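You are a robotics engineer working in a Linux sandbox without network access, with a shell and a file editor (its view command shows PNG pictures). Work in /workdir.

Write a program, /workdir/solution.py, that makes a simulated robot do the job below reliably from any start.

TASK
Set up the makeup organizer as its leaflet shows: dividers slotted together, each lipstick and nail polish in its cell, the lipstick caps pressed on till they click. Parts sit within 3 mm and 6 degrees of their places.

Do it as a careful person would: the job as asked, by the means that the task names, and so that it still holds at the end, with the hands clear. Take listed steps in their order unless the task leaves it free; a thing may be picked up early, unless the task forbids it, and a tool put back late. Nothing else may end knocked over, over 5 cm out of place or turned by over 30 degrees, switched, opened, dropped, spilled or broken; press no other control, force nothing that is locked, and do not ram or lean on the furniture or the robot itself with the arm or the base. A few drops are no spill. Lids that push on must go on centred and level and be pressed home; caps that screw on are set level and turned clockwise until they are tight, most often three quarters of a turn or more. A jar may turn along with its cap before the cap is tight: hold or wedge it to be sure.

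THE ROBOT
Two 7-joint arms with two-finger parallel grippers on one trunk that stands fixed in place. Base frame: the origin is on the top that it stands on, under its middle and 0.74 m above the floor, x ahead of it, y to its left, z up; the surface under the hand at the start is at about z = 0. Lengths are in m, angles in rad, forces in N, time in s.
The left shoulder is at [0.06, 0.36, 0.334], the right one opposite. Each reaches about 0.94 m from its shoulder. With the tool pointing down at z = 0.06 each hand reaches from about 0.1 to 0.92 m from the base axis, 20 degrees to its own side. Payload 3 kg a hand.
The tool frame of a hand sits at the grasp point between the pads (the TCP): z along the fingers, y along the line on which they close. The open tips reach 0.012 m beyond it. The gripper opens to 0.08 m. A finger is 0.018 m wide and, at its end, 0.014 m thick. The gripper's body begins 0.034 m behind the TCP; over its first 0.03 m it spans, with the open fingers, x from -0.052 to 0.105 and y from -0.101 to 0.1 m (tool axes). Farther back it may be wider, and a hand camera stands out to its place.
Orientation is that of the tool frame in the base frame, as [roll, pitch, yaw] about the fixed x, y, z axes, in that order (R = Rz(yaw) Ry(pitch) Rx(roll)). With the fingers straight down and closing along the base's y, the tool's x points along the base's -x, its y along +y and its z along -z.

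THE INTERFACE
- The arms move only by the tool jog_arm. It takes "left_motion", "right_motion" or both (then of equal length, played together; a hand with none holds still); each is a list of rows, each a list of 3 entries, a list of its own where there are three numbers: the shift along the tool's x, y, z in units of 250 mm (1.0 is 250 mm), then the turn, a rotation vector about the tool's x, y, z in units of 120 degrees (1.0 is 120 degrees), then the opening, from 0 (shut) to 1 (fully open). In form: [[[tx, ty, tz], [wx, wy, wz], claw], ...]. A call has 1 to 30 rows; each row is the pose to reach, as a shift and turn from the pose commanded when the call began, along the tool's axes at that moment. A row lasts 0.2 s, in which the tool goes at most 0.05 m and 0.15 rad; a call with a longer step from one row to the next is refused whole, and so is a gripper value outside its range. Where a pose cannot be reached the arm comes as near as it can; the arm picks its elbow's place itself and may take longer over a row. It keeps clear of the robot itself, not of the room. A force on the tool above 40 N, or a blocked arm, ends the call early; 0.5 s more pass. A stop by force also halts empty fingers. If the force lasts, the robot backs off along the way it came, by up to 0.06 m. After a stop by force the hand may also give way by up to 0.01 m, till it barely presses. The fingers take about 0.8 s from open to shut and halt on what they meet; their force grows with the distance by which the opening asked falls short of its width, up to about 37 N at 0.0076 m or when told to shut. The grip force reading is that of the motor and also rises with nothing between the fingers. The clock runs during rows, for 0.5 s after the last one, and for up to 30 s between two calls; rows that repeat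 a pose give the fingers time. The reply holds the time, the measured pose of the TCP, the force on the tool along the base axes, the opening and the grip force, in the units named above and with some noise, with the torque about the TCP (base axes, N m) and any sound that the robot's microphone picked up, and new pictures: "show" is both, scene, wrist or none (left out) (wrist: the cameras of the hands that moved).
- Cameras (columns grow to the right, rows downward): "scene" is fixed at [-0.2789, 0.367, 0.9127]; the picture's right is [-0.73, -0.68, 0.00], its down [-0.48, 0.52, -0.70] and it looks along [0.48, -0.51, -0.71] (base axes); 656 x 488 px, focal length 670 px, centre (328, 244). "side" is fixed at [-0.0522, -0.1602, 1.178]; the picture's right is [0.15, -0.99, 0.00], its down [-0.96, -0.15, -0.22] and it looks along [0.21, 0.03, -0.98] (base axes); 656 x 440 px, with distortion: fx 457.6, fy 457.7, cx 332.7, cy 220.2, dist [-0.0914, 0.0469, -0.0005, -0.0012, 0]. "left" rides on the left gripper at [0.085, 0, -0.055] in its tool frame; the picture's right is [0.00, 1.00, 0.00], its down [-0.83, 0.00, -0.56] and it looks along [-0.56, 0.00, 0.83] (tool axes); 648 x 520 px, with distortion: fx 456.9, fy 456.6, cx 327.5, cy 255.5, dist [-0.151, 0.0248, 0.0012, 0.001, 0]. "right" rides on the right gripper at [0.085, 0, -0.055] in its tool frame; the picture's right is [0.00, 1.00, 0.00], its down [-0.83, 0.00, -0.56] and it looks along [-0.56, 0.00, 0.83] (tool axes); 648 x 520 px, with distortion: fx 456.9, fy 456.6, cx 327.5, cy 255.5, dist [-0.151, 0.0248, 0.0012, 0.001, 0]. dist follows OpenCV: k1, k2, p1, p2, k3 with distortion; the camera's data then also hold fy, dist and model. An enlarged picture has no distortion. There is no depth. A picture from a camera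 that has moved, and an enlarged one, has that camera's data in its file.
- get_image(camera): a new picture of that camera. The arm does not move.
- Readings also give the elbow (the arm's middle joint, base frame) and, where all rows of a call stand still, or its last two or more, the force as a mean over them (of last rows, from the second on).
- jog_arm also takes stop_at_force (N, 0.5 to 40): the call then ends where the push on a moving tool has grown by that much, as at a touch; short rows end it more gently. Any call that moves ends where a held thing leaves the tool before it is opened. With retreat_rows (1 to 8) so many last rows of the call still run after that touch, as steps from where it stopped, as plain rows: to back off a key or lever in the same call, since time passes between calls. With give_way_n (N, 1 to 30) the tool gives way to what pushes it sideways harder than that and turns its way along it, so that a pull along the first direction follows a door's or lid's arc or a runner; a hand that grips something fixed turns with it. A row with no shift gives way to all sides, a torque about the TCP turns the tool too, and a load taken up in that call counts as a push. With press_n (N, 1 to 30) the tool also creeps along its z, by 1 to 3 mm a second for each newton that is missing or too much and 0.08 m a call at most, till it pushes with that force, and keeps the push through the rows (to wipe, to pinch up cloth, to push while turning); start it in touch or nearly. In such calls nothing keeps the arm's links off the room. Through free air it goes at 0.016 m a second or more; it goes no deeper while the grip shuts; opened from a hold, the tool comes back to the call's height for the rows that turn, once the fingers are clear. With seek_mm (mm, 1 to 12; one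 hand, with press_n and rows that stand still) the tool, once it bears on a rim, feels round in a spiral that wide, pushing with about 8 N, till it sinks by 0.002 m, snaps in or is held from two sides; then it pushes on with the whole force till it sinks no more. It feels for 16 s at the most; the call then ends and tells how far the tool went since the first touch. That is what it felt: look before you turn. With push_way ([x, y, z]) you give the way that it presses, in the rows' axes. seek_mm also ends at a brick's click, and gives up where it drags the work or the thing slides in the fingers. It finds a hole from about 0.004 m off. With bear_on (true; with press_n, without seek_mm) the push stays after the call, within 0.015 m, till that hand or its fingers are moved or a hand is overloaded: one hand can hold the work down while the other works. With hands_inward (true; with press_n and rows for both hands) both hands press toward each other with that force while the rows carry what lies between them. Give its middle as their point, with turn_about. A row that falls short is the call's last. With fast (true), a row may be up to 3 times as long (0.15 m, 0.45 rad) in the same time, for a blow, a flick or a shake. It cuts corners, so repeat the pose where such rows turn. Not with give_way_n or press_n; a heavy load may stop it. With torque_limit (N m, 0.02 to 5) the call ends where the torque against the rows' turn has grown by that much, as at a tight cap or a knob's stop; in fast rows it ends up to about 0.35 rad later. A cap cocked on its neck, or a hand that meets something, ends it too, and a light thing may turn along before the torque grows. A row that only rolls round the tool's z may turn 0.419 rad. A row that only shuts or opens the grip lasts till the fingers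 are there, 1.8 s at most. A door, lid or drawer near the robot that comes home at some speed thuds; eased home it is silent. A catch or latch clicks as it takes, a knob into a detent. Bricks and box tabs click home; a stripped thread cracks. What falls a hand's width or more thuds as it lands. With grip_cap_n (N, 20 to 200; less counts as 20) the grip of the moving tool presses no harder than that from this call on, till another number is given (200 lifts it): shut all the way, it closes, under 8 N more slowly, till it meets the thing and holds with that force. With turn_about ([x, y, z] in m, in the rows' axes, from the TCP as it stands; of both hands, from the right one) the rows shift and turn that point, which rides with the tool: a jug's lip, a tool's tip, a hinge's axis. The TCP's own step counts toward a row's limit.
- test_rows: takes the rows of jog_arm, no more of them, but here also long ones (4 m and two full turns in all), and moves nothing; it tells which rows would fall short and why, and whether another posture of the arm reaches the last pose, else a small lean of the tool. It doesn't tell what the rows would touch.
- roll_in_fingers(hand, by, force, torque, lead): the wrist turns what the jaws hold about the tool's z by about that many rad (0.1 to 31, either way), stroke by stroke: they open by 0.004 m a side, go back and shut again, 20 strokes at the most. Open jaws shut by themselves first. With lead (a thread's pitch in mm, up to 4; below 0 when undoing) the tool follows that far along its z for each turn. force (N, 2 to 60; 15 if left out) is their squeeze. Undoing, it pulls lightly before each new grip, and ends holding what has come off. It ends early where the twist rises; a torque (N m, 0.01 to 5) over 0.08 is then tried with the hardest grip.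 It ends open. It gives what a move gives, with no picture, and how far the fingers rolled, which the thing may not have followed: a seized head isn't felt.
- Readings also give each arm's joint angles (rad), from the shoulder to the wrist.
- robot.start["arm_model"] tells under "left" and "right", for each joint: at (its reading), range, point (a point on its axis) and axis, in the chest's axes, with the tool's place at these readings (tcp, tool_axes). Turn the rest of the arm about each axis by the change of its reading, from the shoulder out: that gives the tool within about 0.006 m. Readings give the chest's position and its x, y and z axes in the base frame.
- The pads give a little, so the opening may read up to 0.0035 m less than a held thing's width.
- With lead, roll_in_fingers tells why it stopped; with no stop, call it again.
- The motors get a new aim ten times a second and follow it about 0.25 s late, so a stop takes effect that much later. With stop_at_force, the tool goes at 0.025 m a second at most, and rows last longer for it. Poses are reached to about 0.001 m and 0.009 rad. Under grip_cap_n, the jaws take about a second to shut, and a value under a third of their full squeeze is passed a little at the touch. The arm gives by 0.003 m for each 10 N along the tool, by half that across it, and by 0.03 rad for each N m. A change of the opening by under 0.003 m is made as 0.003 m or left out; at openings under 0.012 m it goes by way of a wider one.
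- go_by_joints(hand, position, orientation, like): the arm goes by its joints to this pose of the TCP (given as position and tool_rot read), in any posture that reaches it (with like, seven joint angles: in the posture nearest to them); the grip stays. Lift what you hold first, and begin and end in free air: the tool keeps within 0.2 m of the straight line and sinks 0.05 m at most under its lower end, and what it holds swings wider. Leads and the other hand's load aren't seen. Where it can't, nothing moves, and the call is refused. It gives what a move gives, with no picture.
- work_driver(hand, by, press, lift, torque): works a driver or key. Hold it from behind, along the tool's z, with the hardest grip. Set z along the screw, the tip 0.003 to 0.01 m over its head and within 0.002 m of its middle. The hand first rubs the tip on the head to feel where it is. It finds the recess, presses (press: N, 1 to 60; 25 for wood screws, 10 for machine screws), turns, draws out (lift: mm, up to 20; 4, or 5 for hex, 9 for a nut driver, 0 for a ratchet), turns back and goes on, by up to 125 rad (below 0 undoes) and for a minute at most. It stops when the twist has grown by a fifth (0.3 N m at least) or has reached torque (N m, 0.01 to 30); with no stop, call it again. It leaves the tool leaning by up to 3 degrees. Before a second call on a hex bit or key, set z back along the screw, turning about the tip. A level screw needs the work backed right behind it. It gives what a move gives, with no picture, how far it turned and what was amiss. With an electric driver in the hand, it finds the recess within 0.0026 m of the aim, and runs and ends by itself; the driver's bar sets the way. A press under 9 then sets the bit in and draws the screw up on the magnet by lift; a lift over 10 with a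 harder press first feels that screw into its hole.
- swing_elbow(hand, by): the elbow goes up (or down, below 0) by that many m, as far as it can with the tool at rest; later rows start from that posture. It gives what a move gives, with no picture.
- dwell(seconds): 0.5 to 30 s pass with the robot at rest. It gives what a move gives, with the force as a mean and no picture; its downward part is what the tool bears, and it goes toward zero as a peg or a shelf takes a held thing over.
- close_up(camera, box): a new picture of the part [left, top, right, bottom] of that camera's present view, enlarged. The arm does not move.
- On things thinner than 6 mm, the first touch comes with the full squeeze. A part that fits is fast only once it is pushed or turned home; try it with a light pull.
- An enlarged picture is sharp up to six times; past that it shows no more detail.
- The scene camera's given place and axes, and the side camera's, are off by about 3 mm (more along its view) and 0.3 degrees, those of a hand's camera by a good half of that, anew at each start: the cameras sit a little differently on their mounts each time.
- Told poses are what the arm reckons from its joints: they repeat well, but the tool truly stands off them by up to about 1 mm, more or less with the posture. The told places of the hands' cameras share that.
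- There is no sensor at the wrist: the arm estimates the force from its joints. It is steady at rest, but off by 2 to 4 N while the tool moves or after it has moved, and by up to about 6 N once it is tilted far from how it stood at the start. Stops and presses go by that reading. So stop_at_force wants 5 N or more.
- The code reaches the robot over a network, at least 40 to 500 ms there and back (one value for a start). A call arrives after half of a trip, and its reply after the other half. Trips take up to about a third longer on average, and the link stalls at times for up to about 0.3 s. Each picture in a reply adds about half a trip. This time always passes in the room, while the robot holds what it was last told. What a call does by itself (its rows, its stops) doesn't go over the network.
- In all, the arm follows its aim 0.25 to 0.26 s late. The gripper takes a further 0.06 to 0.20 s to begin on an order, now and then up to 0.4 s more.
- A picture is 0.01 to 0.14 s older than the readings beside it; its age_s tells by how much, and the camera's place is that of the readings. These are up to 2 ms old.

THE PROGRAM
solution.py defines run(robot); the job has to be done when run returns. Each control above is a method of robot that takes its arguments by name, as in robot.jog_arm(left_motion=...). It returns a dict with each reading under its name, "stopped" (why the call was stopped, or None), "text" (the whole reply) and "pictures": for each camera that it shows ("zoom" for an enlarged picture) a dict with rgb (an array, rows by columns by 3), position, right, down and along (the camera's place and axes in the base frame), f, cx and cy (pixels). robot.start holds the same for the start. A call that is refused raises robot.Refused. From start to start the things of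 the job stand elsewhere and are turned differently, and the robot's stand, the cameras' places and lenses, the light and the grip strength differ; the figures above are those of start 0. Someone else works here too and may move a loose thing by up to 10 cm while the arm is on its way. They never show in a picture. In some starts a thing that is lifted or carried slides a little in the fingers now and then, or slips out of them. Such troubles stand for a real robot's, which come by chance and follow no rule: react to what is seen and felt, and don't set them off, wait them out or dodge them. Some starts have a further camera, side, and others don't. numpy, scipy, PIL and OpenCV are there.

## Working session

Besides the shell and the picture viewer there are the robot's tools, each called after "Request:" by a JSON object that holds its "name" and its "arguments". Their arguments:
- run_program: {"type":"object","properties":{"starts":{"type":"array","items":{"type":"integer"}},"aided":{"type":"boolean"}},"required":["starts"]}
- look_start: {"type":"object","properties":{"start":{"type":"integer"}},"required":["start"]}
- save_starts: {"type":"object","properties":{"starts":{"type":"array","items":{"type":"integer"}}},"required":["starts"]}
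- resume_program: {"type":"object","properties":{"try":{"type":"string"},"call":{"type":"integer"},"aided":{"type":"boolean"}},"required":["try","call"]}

Start 0 reads:
time: 0.0
left_position: [0.5617, -0.1093, 0.3284]
left_tool_rot: [-3.14, -0.002, 3.142]
left_ft_force: [0.0, 0.0, 0.0]
left_wrist_torque: [0.0, 0.0, 0.0]
left_finger_gap: 0.0799
left_grasp_force: 0.1
left_joint angles: [0.71, 0.44, 0.052, 1.468, -0.021, 1.234, 0.763]
left_elbow: [0.2161, 0.2201, 0.585]
right_position: [0.3707, -0.5605, 0.2504]
right_tool_rot: [-3.142, 0.0, 3.141]
right_ft_force: [0.0, 0.0, 0.0]
right_wrist_torque: [0.0, 0.0, 0.0]
right_finger_gap: 0.0799
right_grasp_force: 0.1
right_joint angles: [-0.627, -0.433, 0.056, 2.744, 0.031, 0.831, -0.597]
right_elbow: [0.016, -0.3221, 0.655]
chest position: [0.0001, -0.0002, 0.334]
chest axes: [[1.0, 0.0004, 0.0], [-0.0004, 1.0, 0.0], [0.0, 0.0, 1.0]]
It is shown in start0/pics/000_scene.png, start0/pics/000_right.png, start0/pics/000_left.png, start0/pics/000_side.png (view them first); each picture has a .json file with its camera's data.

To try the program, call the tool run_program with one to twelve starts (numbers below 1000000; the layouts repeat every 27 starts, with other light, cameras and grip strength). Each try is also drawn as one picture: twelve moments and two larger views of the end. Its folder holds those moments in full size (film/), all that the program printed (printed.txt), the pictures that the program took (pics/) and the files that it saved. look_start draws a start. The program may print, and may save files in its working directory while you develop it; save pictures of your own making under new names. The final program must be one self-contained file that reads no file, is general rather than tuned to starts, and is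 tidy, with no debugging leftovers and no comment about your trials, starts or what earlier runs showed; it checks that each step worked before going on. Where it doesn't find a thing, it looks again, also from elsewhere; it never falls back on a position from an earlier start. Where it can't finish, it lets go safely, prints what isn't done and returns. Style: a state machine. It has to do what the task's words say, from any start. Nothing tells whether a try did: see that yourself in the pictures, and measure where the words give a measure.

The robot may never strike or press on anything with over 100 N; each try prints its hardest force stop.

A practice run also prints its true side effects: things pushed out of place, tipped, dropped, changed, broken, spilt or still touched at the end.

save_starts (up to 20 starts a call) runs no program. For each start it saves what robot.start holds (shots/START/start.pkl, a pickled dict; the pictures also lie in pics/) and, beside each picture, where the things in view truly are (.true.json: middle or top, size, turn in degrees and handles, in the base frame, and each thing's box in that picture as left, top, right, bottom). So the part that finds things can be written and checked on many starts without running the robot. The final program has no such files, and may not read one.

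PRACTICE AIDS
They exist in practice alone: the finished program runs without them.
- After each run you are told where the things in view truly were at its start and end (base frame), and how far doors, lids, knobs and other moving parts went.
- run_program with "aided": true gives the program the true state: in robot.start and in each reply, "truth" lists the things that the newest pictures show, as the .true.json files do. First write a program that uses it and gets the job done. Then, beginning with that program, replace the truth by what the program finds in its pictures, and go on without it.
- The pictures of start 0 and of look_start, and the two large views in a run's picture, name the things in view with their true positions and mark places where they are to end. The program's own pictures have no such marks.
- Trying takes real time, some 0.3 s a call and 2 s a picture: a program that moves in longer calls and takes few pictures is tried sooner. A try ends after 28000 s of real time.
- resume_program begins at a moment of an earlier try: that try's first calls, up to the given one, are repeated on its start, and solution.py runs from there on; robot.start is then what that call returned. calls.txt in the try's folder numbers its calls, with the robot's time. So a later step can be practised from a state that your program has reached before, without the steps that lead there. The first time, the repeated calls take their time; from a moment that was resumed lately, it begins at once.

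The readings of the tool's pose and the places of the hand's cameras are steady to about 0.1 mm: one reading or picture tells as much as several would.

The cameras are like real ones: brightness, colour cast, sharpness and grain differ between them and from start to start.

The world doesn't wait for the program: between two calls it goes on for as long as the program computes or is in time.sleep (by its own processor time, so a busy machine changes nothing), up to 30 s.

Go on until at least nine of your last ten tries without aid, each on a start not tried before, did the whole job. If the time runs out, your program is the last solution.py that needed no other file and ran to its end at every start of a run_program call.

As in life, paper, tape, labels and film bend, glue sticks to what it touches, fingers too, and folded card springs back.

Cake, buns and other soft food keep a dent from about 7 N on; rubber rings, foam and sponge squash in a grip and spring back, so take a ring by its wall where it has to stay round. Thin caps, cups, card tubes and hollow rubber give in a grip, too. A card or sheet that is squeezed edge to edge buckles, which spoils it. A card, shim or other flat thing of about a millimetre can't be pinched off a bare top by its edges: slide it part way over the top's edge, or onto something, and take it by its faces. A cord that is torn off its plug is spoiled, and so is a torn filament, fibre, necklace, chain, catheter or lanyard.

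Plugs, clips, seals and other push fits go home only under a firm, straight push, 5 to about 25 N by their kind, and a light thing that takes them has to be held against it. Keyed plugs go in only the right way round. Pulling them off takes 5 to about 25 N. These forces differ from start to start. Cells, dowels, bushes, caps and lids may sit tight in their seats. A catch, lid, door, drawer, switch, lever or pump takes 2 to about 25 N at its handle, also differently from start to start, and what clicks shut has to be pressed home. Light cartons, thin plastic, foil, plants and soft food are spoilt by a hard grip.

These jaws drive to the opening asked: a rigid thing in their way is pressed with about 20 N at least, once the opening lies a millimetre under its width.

```bash
cd /workdir; ls -laR . | head -60; for f in start0/pics/*.json; do echo $f; cat $f; echo; done; nproc; free -g; python3 -c "import cv2,scipy,numpy;print(cv2.__version__,scipy.__version__,numpy.__version__)"; python3 --version
```

```text
.:
total 16
drwxr-xr-x  4 agent agent 4096 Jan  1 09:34 .
drwxr-xr-x 22 root  root  4096 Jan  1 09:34 ..
drwxr-xr-x  2 agent agent 4096 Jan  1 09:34 pics
drwxr-xr-x  3 agent agent 4096 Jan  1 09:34 start0

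./pics:
total 8
drwxr-xr-x 2 agent agent 4096 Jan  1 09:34 .
drwxr-xr-x 4 agent agent 4096 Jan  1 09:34 ..

./start0:
total 12
drwxr-xr-x 3 agent agent 4096 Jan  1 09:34 .
drwxr-xr-x 4 agent agent 4096 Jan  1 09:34 ..
drwxr-xr-x 2 agent agent 4096 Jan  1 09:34 pics

./start0/pics:
total 1744
drwxr-xr-x 2 agent agent   4096 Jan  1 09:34 .
drwxr-xr-x 3 agent agent   4096 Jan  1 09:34 ..
-rw-r--r-- 1 agent agent    269 Jan  1  1970 000_left.json
-rw-r--r-- 1 agent agent 422625 Jan  1  1970 000_left.png
-rw-r--r-- 1 agent agent    270 Jan  1  1970 000_right.json
-rw-r--r-- 1 agent agent 362423 Jan  1  1970 000_right.png
-rw-r--r-- 1 agent agent    199 Jan  1  1970 000_scene.json
-rw-r--r-- 1 agent agent 511828 Jan  1  1970 000_scene.png
-rw-r--r-- 1 agent agent    278 Jan  1  1970 000_side.json
-rw-r--r-- 1 agent agent 458391 Jan  1  1970 000_side.png
start0/pics/000_left.json
{"position": [0.4761, -0.1093, 0.3842], "right": [-0.001, 1.0, -0.0014], "down": [0.8285, 0.0017, 0.56], "along": [0.56, -0.0006, -0.8285], "f": 456.9, "cx": 327.5, "cy": 255.5, "fy": 456.6, "dist": [-0.151, 0.0248, 0.0012, 0.001, 0], "model": "radial", "age_s": 0.096}
start0/pics/000_right.json
{"position": [0.285, -0.5627, 0.3056], "right": [-0.0017, 1.0, 0.0008], "down": [0.8277, 0.001, 0.5612], "along": [0.5612, 0.0016, -0.8277], "f": 456.9, "cx": 327.5, "cy": 255.5, "fy": 456.6, "dist": [-0.151, 0.0248, 0.0012, 0.001, 0], "model": "radial", "age_s": 0.086}
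start0/pics/000_scene.json
{"position": [-0.2789, 0.367, 0.9127], "right": [-0.7334, -0.6798, 0.0], "down": [-0.4845, 0.5227, -0.7014], "along": [0.4768, -0.5144, -0.7127], "f": 670.4, "cx": 328.0, "cy": 244.0, "age_s": 0.092}
start0/pics/000_side.json
{"position": [-0.0522, -0.1602, 1.178], "right": [0.1518, -0.9884, 0.0], "down": [-0.9649, -0.1482, -0.217], "along": [0.2145, 0.0329, -0.9762], "f": 457.6, "cx": 332.7, "cy": 220.2, "fy": 457.7, "dist": [-0.0914, 0.0469, -0.0005, -0.0012, 0], "model": "radial", "age_s": 0.092}
2
               total        used        free      shared  buff/cache   available
Mem:               3           0           3           0           0           3
Swap:              0           0           0
4.12.0 1.16.1 2.3.5
Python 3.13.15
```

View /workdir/start0/pics/000_scene.png

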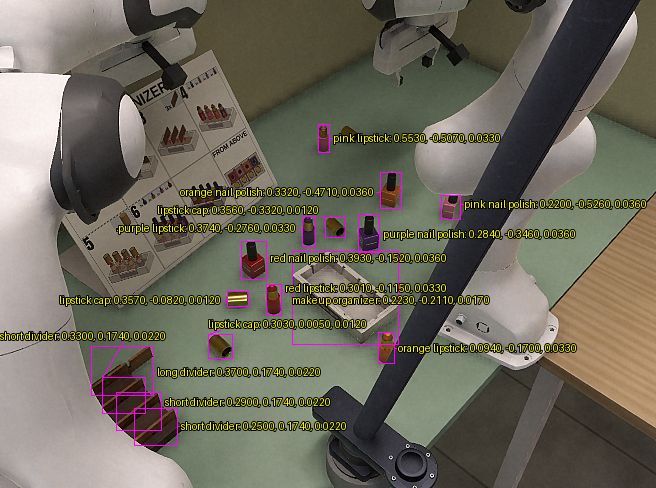

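View /workdir/start0/pics/000_right.png

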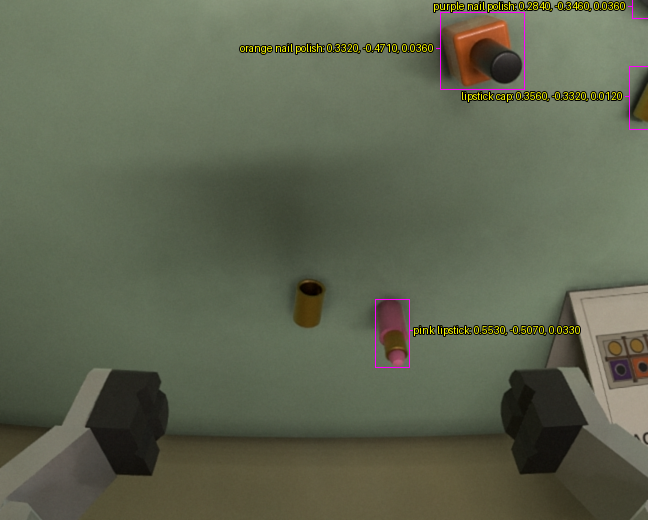

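View /workdir/start0/pics/000_left.png

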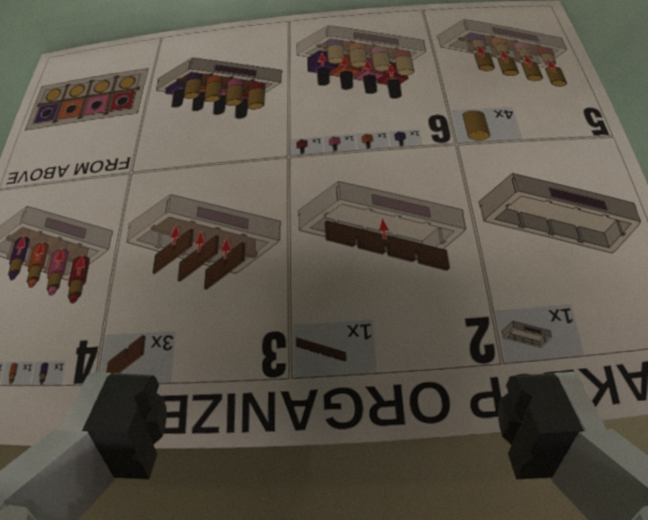

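View /workdir/start0/pics/000_side.png

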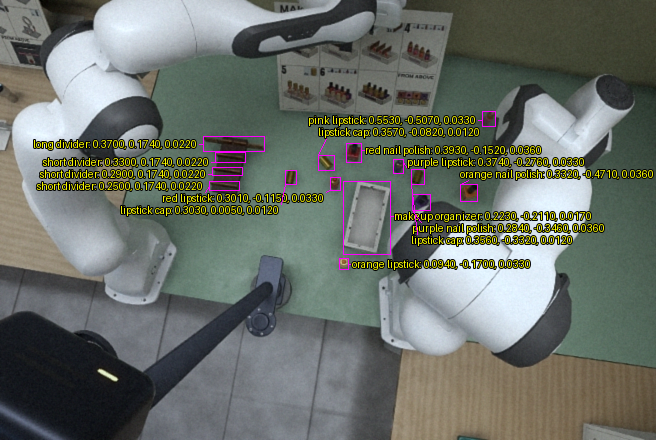

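Request:
{"name": "save_starts", "arguments": {"starts": [0,1,2,3,4,5,6,7,8,9,10,11,12,13]}}

```text
shots/0: start.pkl, pics/000_scene.true.json, pics/000_right.true.json, pics/000_left.true.json, pics/000_side.true.json
shots/1: start.pkl, pics/000_scene.true.json, pics/000_right.true.json, pics/000_left.true.json, pics/000_side.true.json
shots/2: start.pkl, pics/000_scene.true.json, pics/000_right.true.json, pics/000_left.true.json, pics/000_side.true.json
shots/3: start.pkl, pics/000_scene.true.json, pics/000_right.true.json, pics/000_left.true.json, pics/000_side.true.json
shots/4: start.pkl, pics/000_scene.true.json, pics/000_right.true.json, pics/000_left.true.json, pics/000_side.true.json
shots/5: start.pkl, pics/000_scene.true.json, pics/000_right.true.json, pics/000_left.true.json, pics/000_side.true.json
shots/6: start.pkl, pics/000_scene.true.json, pics/000_right.true.json, pics/000_left.true.json, pics/000_side.true.json
shots/7: start.pkl, pics/000_scene.true.json, pics/000_right.true.json, pics/000_left.true.json, pics/000_side.true.json
shots/8: start.pkl, pics/000_scene.true.json, pics/000_right.true.json, pics/000_left.true.json, pics/000_side.true.json
shots/9: start.pkl, pics/000_scene.true.json, pics/000_right.true.json, pics/000_left.true.json, pics/000_side.true.json
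shots/10: start.pkl, pics/000_scene.true.json, pics/000_right.true.json, pics/000_left.true.json, pics/000_side.true.json
shots/11: start.pkl, pics/000_scene.true.json, pics/000_right.true.json, pics/000_left.true.json, pics/000_side.true.json
shots/12: start.pkl, pics/000_scene.true.json, pics/000_right.true.json, pics/000_left.true.json, pics/000_side.true.json
shots/13: start.pkl, pics/000_scene.true.json, pics/000_right.true.json, pics/000_left.true.json, pics/000_side.true.json
```

```bash
cd /workdir; ls -R shots | head -40; pip list 2>/dev/null
```

```text
shots:
0
1
10
11
12
13
2
3
4
5
6
7
8
9

shots/0:
pics
start.pkl

shots/0/pics:
000_left.json
000_left.png
000_left.true.json
000_right.json
000_right.png
000_right.true.json
000_scene.json
000_scene.png
000_scene.true.json
000_side.json
000_side.png
000_side.true.json

shots/1:
pics
start.pkl

shots/1/pics:
000_left.json
```

Request:
{"name": "save_starts", "arguments": {"starts": [14,15,16,17,18,19,20,21,22,23,24,25,26]}}

```text
shots/14: start.pkl, pics/000_scene.true.json, pics/000_right.true.json, pics/000_left.true.json, pics/000_side.true.json
shots/15: start.pkl, pics/000_scene.true.json, pics/000_right.true.json, pics/000_left.true.json, pics/000_side.true.json
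shots/16: start.pkl, pics/000_scene.true.json, pics/000_right.true.json, pics/000_left.true.json, pics/000_side.true.json
shots/17: start.pkl, pics/000_scene.true.json, pics/000_right.true.json, pics/000_left.true.json, pics/000_side.true.json
shots/18: start.pkl, pics/000_scene.true.json, pics/000_right.true.json, pics/000_left.true.json, pics/000_side.true.json
shots/19: start.pkl, pics/000_scene.true.json, pics/000_right.true.json, pics/000_left.true.json, pics/000_side.true.json
shots/20: start.pkl, pics/000_scene.true.json, pics/000_right.true.json, pics/000_left.true.json, pics/000_side.true.json
shots/21: start.pkl, pics/000_scene.true.json, pics/000_right.true.json, pics/000_left.true.json, pics/000_side.true.json
shots/22: start.pkl, pics/000_scene.true.json, pics/000_right.true.json, pics/000_left.true.json, pics/000_side.true.json
shots/23: start.pkl, pics/000_scene.true.json, pics/000_right.true.json, pics/000_left.true.json, pics/000_side.true.json
shots/24: start.pkl, pics/000_scene.true.json, pics/000_right.true.json, pics/000_left.true.json, pics/000_side.true.json
shots/25: start.pkl, pics/000_scene.true.json, pics/000_right.true.json, pics/000_left.true.json, pics/000_side.true.json
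shots/26: start.pkl, pics/000_scene.true.json, pics/000_right.true.json, pics/000_left.true.json, pics/000_side.true.json
```

```bash
cd /workdir; mkdir -p dev tmp; cat > dev/mont.py <<'E'
import sys,cv2,numpy as np
def mont(files,out,cols=3,scale=1.0,labels=None):
    ims=[cv2.imread(f) if isinstance(f,str) else f for f in files]
    ims=[cv2.resize(i,None,fx=scale,fy=scale,interpolation=cv2.INTER_AREA if scale<1 else cv2.INTER_CUBIC) for i in ims]
    H=max(i.shape[0] for i in ims);W=max(i.shape[1] for i in ims)
    rows=(len(ims)+cols-1)//cols
    M=np.zeros((rows*H,cols*W,3),np.uint8)
    for k,i in enumerate(ims):
        r,c=divmod(k,cols)
        M[r*H:r*H+i.shape[0],c*W:c*W+i.shape[1]]=i
        l=labels[k] if labels else (files[k][-32:] if isinstance(files[k],str) else str(k))
        cv2.putText(M,l,(c*W+4,r*H+14),0,0.45,(0,255,255),1)
    cv2.imwrite(out,M)
if __name__=='__main__':
    mont(sys.argv[4:],sys.argv[1],int(sys.argv[2]),float(sys.argv[3]))
E
python3 dev/mont.py tmp/m1.png 3 1 $(for i in 1 2 3 4 5 6 7 8 9; do echo shots/$i/pics/000_scene.png; done)
python3 dev/mont.py tmp/m2.png 3 1 $(for i in 1 2 3 4 5 6 7 8 9; do echo shots/$i/pics/000_side.png; done)
```

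```text
(no output)
```

View /workdir/tmp/m1.png

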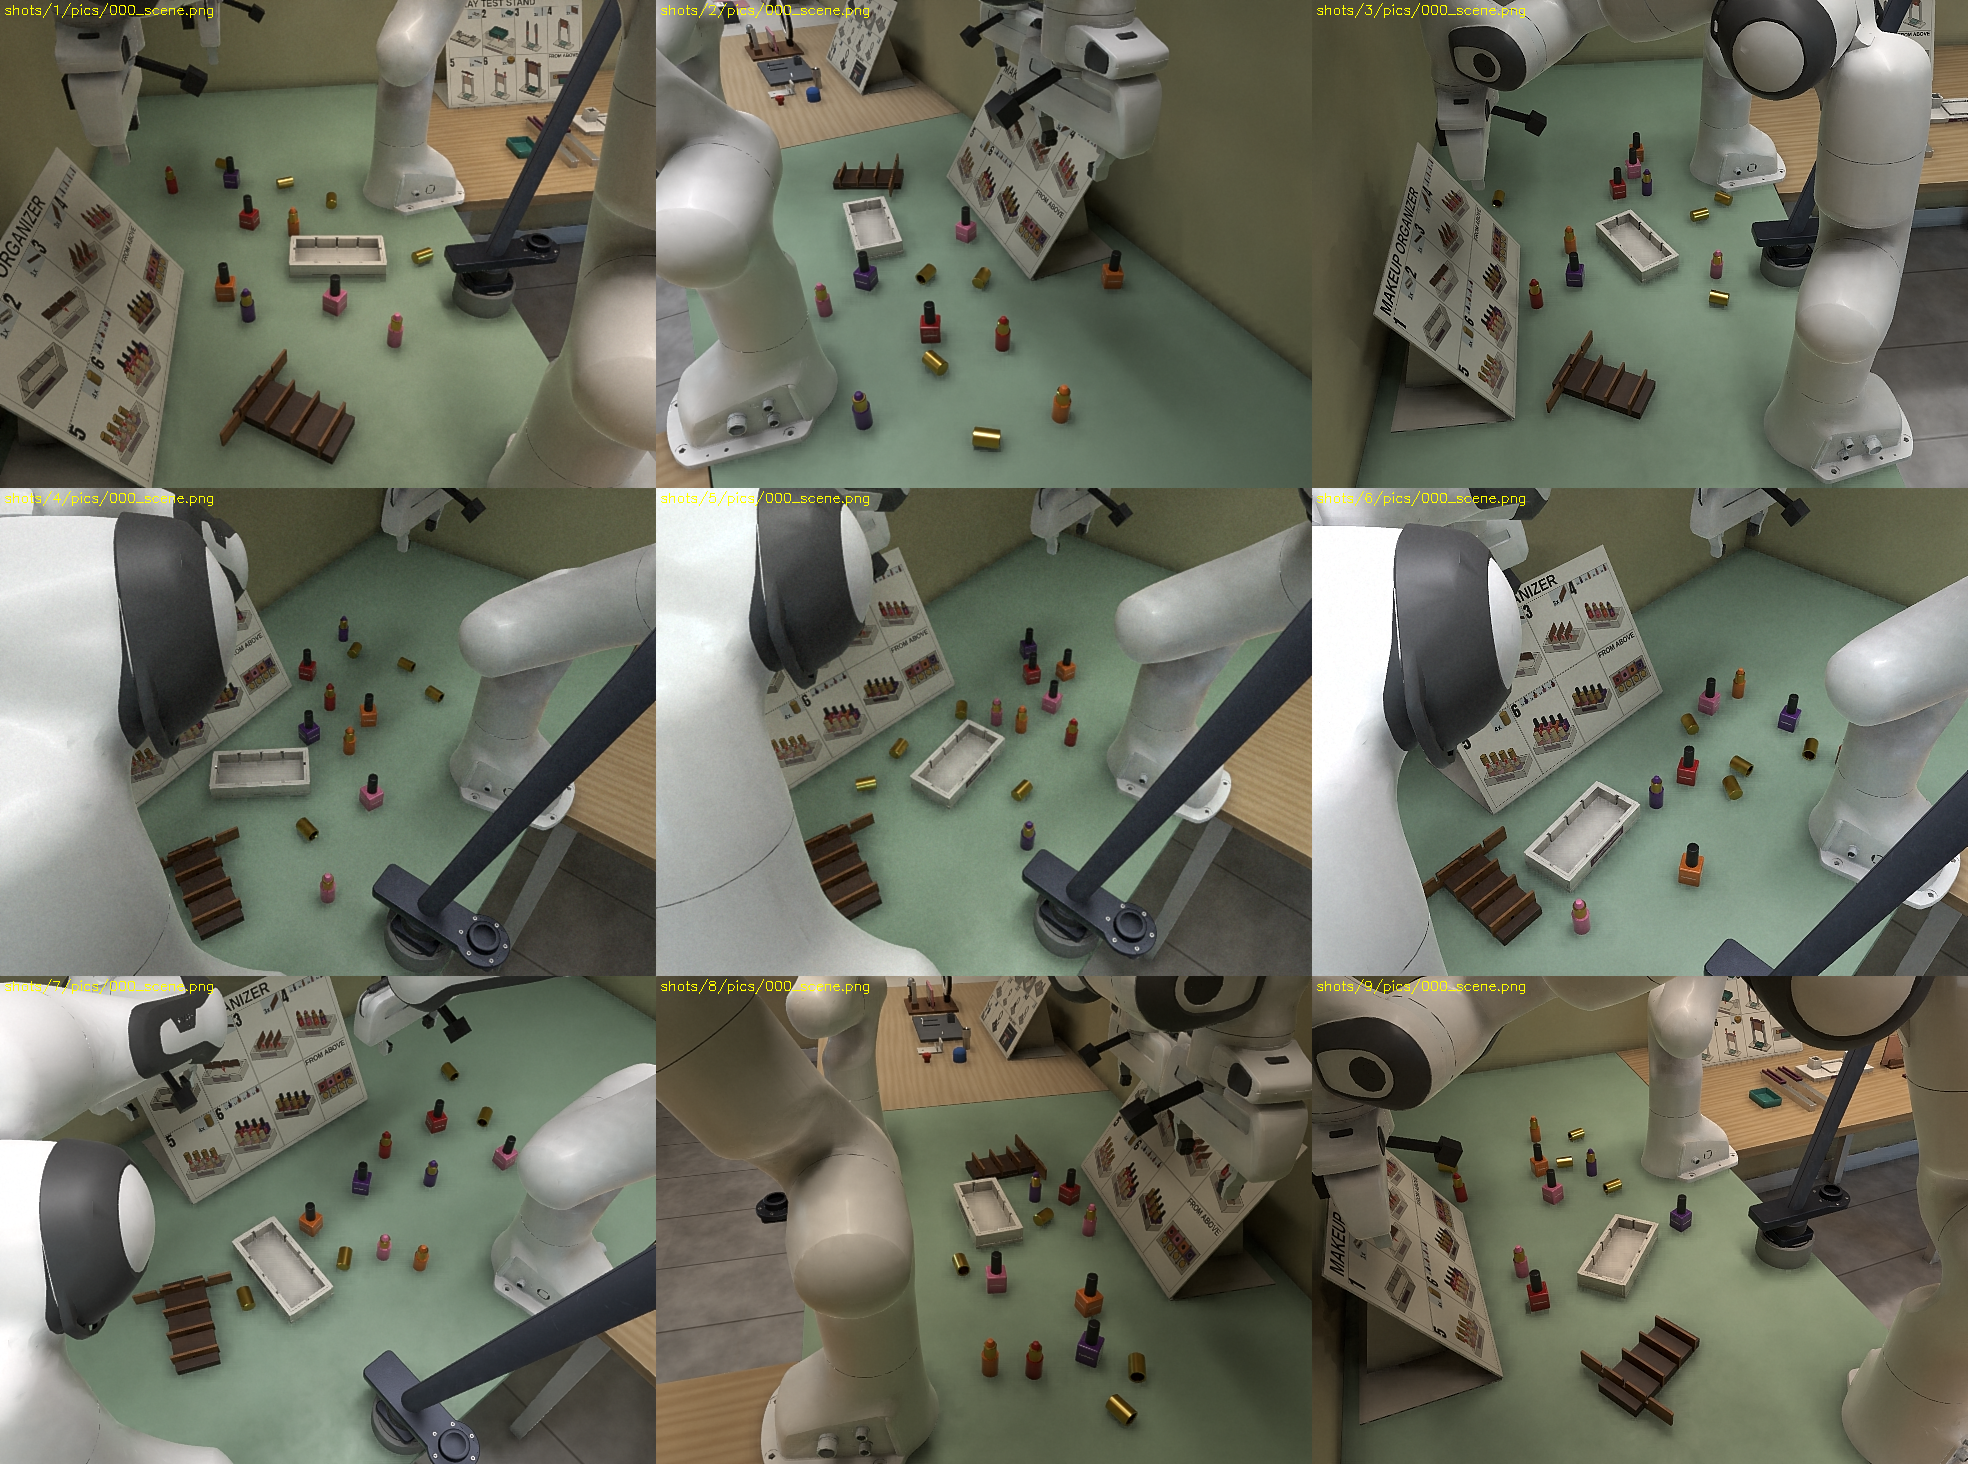

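View /workdir/tmp/m2.png

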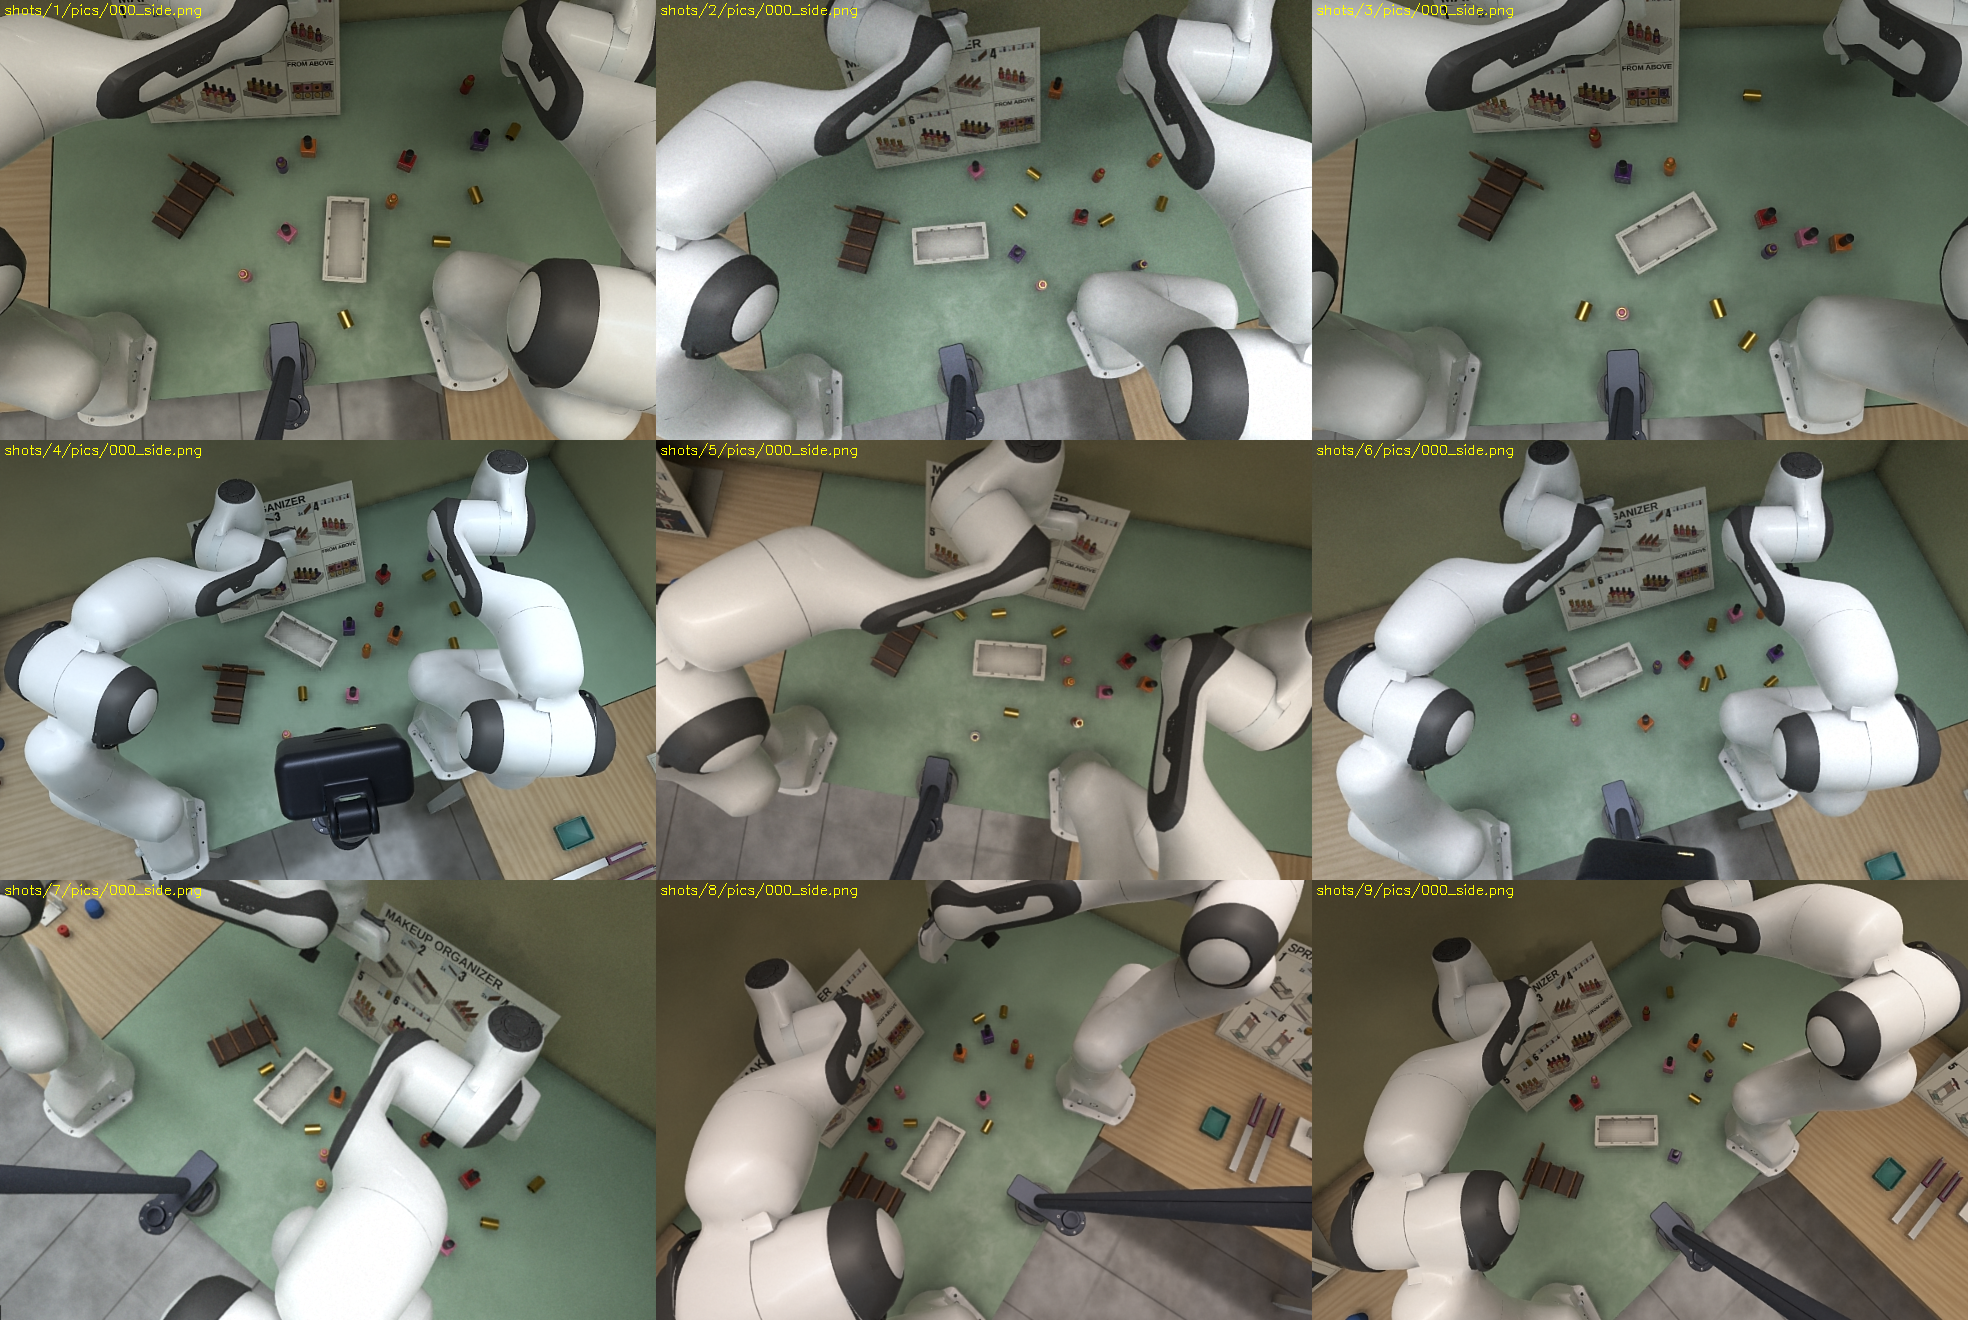

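```bash
cd /workdir; cat > dev/stats.py <<'E'
import json,glob,pickle,numpy as np
allt={}
for s in range(27):
    T={}
    for f in glob.glob(f'shots/{s}/pics/*.true.json'):
        for t in json.load(open(f))['things']:
            T[(t['name'],tuple(t['centre']))]=t
    allt[s]=list(T.values())
    d=pickle.load(open(f'shots/{s}/start.pkl','rb'))
    o=[t for t in allt[s] if t['name']=='makeup organizer']
    l=[t for t in allt[s] if t['name']=='long divider']
    print(s,len(T),list(d['pictures']),d['left_position'],d['right_position'],'org',[(t['centre'][:2],t['yaw'],t['size']) for t in o],'long',[(t['centre'][:2],t['yaw'],t['size']) for t in l])
pickle.dump(allt,open('dev/allt.pkl','wb'))
names={}
for s in allt:
    for t in allt[s]: names.setdefault(t['name'],[]).append(t)
for n,ts in names.items():
    c=np.array([t['centre'] for t in ts]); print(n,len(ts),c.min(0),c.max(0),set(tuple(t['size']) for t in ts),set(t['tilt'] for t in ts),set(k for t in ts for k in t))
import cv2
im=np.full((900,1200,3),255,np.uint8)
def px(p): return (int(450-p[1]*1000+50),int(800-p[0]*1000))
for s in allt:
    for t in allt[s]:
        col=(0,0,255) if 'nail' in t['name'] else (255,0,255) if t['name'].endswith('lipstick') else (0,160,200) if 'cap' in t['name'] else (0,0,0) if 'org' in t['name'] else (0,100,0)
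        cv2.circle(im,px(t['centre']),5,col,-1)
for y in (0.36,-0.36): cv2.circle(im,px((0.06,y)),80,(0,0,0),1)
for x in np.arange(0,0.8,0.1): cv2.line(im,px((x,0.5)),px((x,-0.7)),(200,200,200)); cv2.putText(im,'%.1f'%x,px((x,0.48)),0,0.5,(0,0,0))
for y in np.arange(-0.7,0.5,0.1): cv2.line(im,px((0,y)),px((0.8,y)),(200,200,200)); cv2.putText(im,'%.1f'%y,px((-0.05,y)),0,0.5,(0,0,0))
cv2.imwrite('tmp/dist.png',im)
E
python3 dev/stats.py; python3 dev/mont.py tmp/m1.png 4 0.75 $(for i in 1 2 3 4 5 6 7 8 9 10 11 12; do echo shots/$i/pics/000_left.png; done)
```

```text
0 16 ['scene', 'right', 'left', 'side'] [0.5617, -0.1093, 0.3284] [0.3707, -0.5605, 0.2504] org [([0.223, -0.211], 176.0, [0.176, 0.088, 0.033])] long [([0.37, 0.174], -90.0, [0.163, 0.004, 0.028])]
1 16 ['scene', 'right', 'left', 'side'] [0.5284, -0.0106, 0.3464] [0.4283, -0.4933, 0.2931] org [([0.232, -0.134], -9.0, [0.176, 0.088, 0.033])] long [([0.4, 0.158], -127.0, [0.163, 0.004, 0.028])]
2 16 ['scene', 'right', 'left', 'side'] [0.6046, -0.072, 0.3045] [0.4246, -0.4913, 0.355] org [([0.299, -0.044], 81.0, [0.176, 0.088, 0.033])] long [([0.416, 0.136], -118.0, [0.163, 0.004, 0.028])]
3 16 ['scene', 'right', 'left', 'side'] [0.5426, 0.04, 0.3193] [0.5129, -0.4335, 0.2582] org [([0.288, -0.088], -63.0, [0.176, 0.088, 0.033])] long [([0.428, 0.22], -118.0, [0.163, 0.004, 0.028])]
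4 16 ['scene', 'right', 'left', 'side'] [0.4844, -0.0273, 0.2608] [0.3253, -0.476, 0.3412] org [([0.385, -0.09], 40.0, [0.176, 0.088, 0.033])] long [([0.362, 0.104], -115.0, [0.163, 0.004, 0.028])]
5 16 ['scene', 'right', 'left', 'side'] [0.5275, -0.0934, 0.3212] [0.3455, -0.4652, 0.3192] org [([0.322, -0.127], -85.0, [0.176, 0.088, 0.033])] long [([0.376, 0.137], -109.0, [0.163, 0.004, 0.028])]
6 16 ['scene', 'right', 'left', 'side'] [0.5571, -0.065, 0.3418] [0.3962, -0.4538, 0.3498] org [([0.364, -0.065], -83.0, [0.176, 0.088, 0.033])] long [([0.456, 0.097], -91.0, [0.163, 0.004, 0.028])]
7 16 ['scene', 'right', 'left', 'side'] [0.5355, 0.0287, 0.2829] [0.3947, -0.339, 0.2905] org [([0.317, -0.011], 178.0, [0.176, 0.088, 0.033])] long [([0.388, 0.14], -113.0, [0.163, 0.004, 0.028])]
8 16 ['scene', 'right', 'left', 'side'] [0.5377, 0.0029, 0.2544] [0.4481, -0.3478, 0.3236] org [([0.283, 0.03], -86.0, [0.176, 0.088, 0.033])] long [([0.419, 0.204], -82.0, [0.163, 0.004, 0.028])]
9 16 ['scene', 'right', 'left', 'side'] [0.6239, -0.0043, 0.2649] [0.4658, -0.4841, 0.3184] org [([0.288, -0.089], 48.0, [0.176, 0.088, 0.033])] long [([0.38, 0.177], -60.0, [0.163, 0.004, 0.028])]
10 16 ['scene', 'right', 'left', 'side'] [0.4942, 0.2339, 0.2826] [0.5959, -0.2626, 0.2968] org [([0.337, 0.002], -89.0, [0.176, 0.088, 0.033])] long [([0.499, 0.233], -113.0, [0.163, 0.004, 0.028])]
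11 16 ['scene', 'right', 'left', 'side'] [0.4849, -0.0054, 0.2706] [0.414, -0.422, 0.3386] org [([0.254, -0.073], -69.0, [0.176, 0.088, 0.033])] long [([0.319, 0.138], -96.0, [0.163, 0.004, 0.028])]
12 16 ['scene', 'right', 'left', 'side'] [0.521, -0.0042, 0.2718] [0.4681, -0.4259, 0.3143] org [([0.232, 0.086], 24.0, [0.176, 0.088, 0.033])] long [([0.462, 0.259], -94.0, [0.163, 0.004, 0.028])]
13 16 ['scene', 'right', 'left', 'side'] [0.526, 0.0985, 0.3289] [0.5609, -0.2911, 0.2522] org [([0.195, -0.051], -173.0, [0.176, 0.088, 0.033])] long [([0.315, 0.135], -68.0, [0.163, 0.004, 0.028])]
14 16 ['scene', 'right', 'left', 'side'] [0.6305, 0.144, 0.3274] [0.5436, -0.3866, 0.2621] org [([0.255, 0.048], 89.0, [0.176, 0.088, 0.033])] long [([0.447, 0.204], -116.0, [0.163, 0.004, 0.028])]
15 16 ['scene', 'right', 'left', 'side'] [0.5548, -0.0928, 0.3018] [0.3739, -0.5581, 0.29] org [([0.369, -0.114], -92.0, [0.176, 0.088, 0.033])] long [([0.353, 0.094], -73.0, [0.163, 0.004, 0.028])]
16 16 ['scene', 'right', 'left', 'side'] [0.4842, -0.025, 0.3525] [0.4097, -0.4987, 0.329] org [([0.207, -0.063], 16.0, [0.176, 0.088, 0.033])] long [([0.388, 0.183], -87.0, [0.163, 0.004, 0.028])]
17 16 ['scene', 'right', 'left', 'side'] [0.5492, -0.0314, 0.3333] [0.4126, -0.5485, 0.3539] org [([0.276, -0.06], -3.0, [0.176, 0.088, 0.033])] long [([0.275, 0.089], -114.0, [0.163, 0.004, 0.028])]
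18 16 ['scene', 'right', 'left', 'side'] [0.5487, 0.1127, 0.2661] [0.4429, -0.31, 0.3324] org [([0.257, 0.102], -171.0, [0.176, 0.088, 0.033])] long [([0.424, 0.265], -72.0, [0.163, 0.004, 0.028])]
19 16 ['scene', 'right', 'left', 'side'] [0.589, 0.0518, 0.2586] [0.5236, -0.3726, 0.3199] org [([0.276, -0.025], 147.0, [0.176, 0.088, 0.033])] long [([0.454, 0.131], -94.0, [0.163, 0.004, 0.028])]
20 16 ['scene', 'right', 'left', 'side'] [0.5532, -0.0073, 0.2862] [0.3563, -0.5404, 0.35] org [([0.356, -0.2], -96.0, [0.176, 0.088, 0.033])] long [([0.397, 0.164], -95.0, [0.163, 0.004, 0.028])]
21 16 ['scene', 'right', 'left', 'side'] [0.6089, -0.085, 0.2611] [0.4075, -0.534, 0.248] org [([0.272, 0.025], 0.0, [0.176, 0.088, 0.033])] long [([0.376, 0.194], -75.0, [0.163, 0.004, 0.028])]
22 16 ['scene', 'right', 'left', 'side'] [0.6325, 0.245, 0.2672] [0.4794, -0.2219, 0.2448] org [([0.386, 0.005], 11.0, [0.176, 0.088, 0.033])] long [([0.423, 0.255], -104.0, [0.163, 0.004, 0.028])]
23 16 ['scene', 'right', 'left', 'side'] [0.5518, -0.0879, 0.3071] [0.3446, -0.5018, 0.2748] org [([0.314, -0.022], 102.0, [0.176, 0.088, 0.033])] long [([0.418, 0.163], -85.0, [0.163, 0.004, 0.028])]
24 16 ['scene', 'right', 'left', 'side'] [0.5266, -0.0158, 0.3446] [0.4081, -0.5264, 0.3242] org [([0.388, -0.139], 5.0, [0.176, 0.088, 0.033])] long [([0.408, 0.118], -102.0, [0.163, 0.004, 0.028])]
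25 16 ['scene', 'right', 'left', 'side'] [0.5232, -0.0485, 0.3527] [0.4621, -0.4471, 0.3541] org [([0.155, -0.125], 116.0, [0.176, 0.088, 0.033])] long [([0.492, 0.249], -85.0, [0.163, 0.004, 0.028])]
26 16 ['scene', 'right', 'left', 'side'] [0.4842, -0.0104, 0.2586] [0.4426, -0.462, 0.3535] org [([0.348, -0.144], -5.0, [0.176, 0.088, 0.033])] long [([0.368, 0.16], -99.0, [0.163, 0.004, 0.028])]
makeup organizer 27 [ 0.155 -0.211  0.017] [0.388 0.102 0.017] {(0.176, 0.088, 0.033)} {0} {'name', 'size', 'yaw', 'tilt', 'foot_top_z', 'centre', 'box'}
long divider 27 [0.275 0.089 0.022] [0.499 0.265 0.022] {(0.163, 0.004, 0.028)} {0} {'name', 'size', 'yaw', 'tilt', 'foot_top_z', 'centre', 'box'}
short divider 81 [0.165 0.059 0.022] [0.462 0.284 0.022] {(0.075, 0.004, 0.028)} {0} {'name', 'size', 'yaw', 'tilt', 'foot_top_z', 'centre', 'box'}
red lipstick 27 [ 0.104 -0.481  0.033] [0.618 0.043 0.033] {(0.024, 0.024, 0.065)} {0} {'name', 'size', 'yaw', 'tilt', 'foot_top_z', 'centre', 'box'}
red nail polish 27 [ 0.212 -0.467  0.036] [0.521 0.165 0.036] {(0.032, 0.032, 0.072)} {0} {'name', 'size', 'yaw', 'tilt', 'foot_top_z', 'centre', 'box'}
pink lipstick 27 [ 0.068 -0.507  0.033] [0.578 0.076 0.033] {(0.024, 0.024, 0.065)} {0} {'name', 'size', 'yaw', 'tilt', 'foot_top_z', 'centre', 'box'}
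pink nail polish 27 [ 0.102 -0.526  0.036] [ 0.569 -0.015  0.036] {(0.032, 0.032, 0.072)} {0} {'name', 'size', 'yaw', 'tilt', 'foot_top_z', 'centre', 'box'}
orange lipstick 27 [ 0.048 -0.584  0.033] [ 0.496 -0.078  0.033] {(0.024, 0.024, 0.065)} {0} {'name', 'size', 'yaw', 'tilt', 'foot_top_z', 'centre', 'box'}
orange nail polish 27 [ 0.162 -0.474  0.036] [0.627 0.079 0.036] {(0.032, 0.032, 0.072)} {0} {'name', 'size', 'yaw', 'tilt', 'foot_top_z', 'centre', 'box'}
purple lipstick 27 [ 0.072 -0.539  0.033] [0.513 0.071 0.033] {(0.024, 0.024, 0.065)} {0} {'name', 'size', 'yaw', 'tilt', 'foot_top_z', 'centre', 'box'}
purple nail polish 27 [ 0.144 -0.549  0.036] [ 0.612 -0.011  0.036] {(0.032, 0.032, 0.072)} {0} {'name', 'size', 'yaw', 'tilt', 'foot_top_z', 'centre'}
lipstick cap 81 [ 0.072 -0.592  0.012] [0.584 0.073 0.012] {(0.024, 0.024, 0.034)} {90} {'name', 'size', 'yaw', 'tilt', 'foot_top_z', 'centre', 'box'}
```

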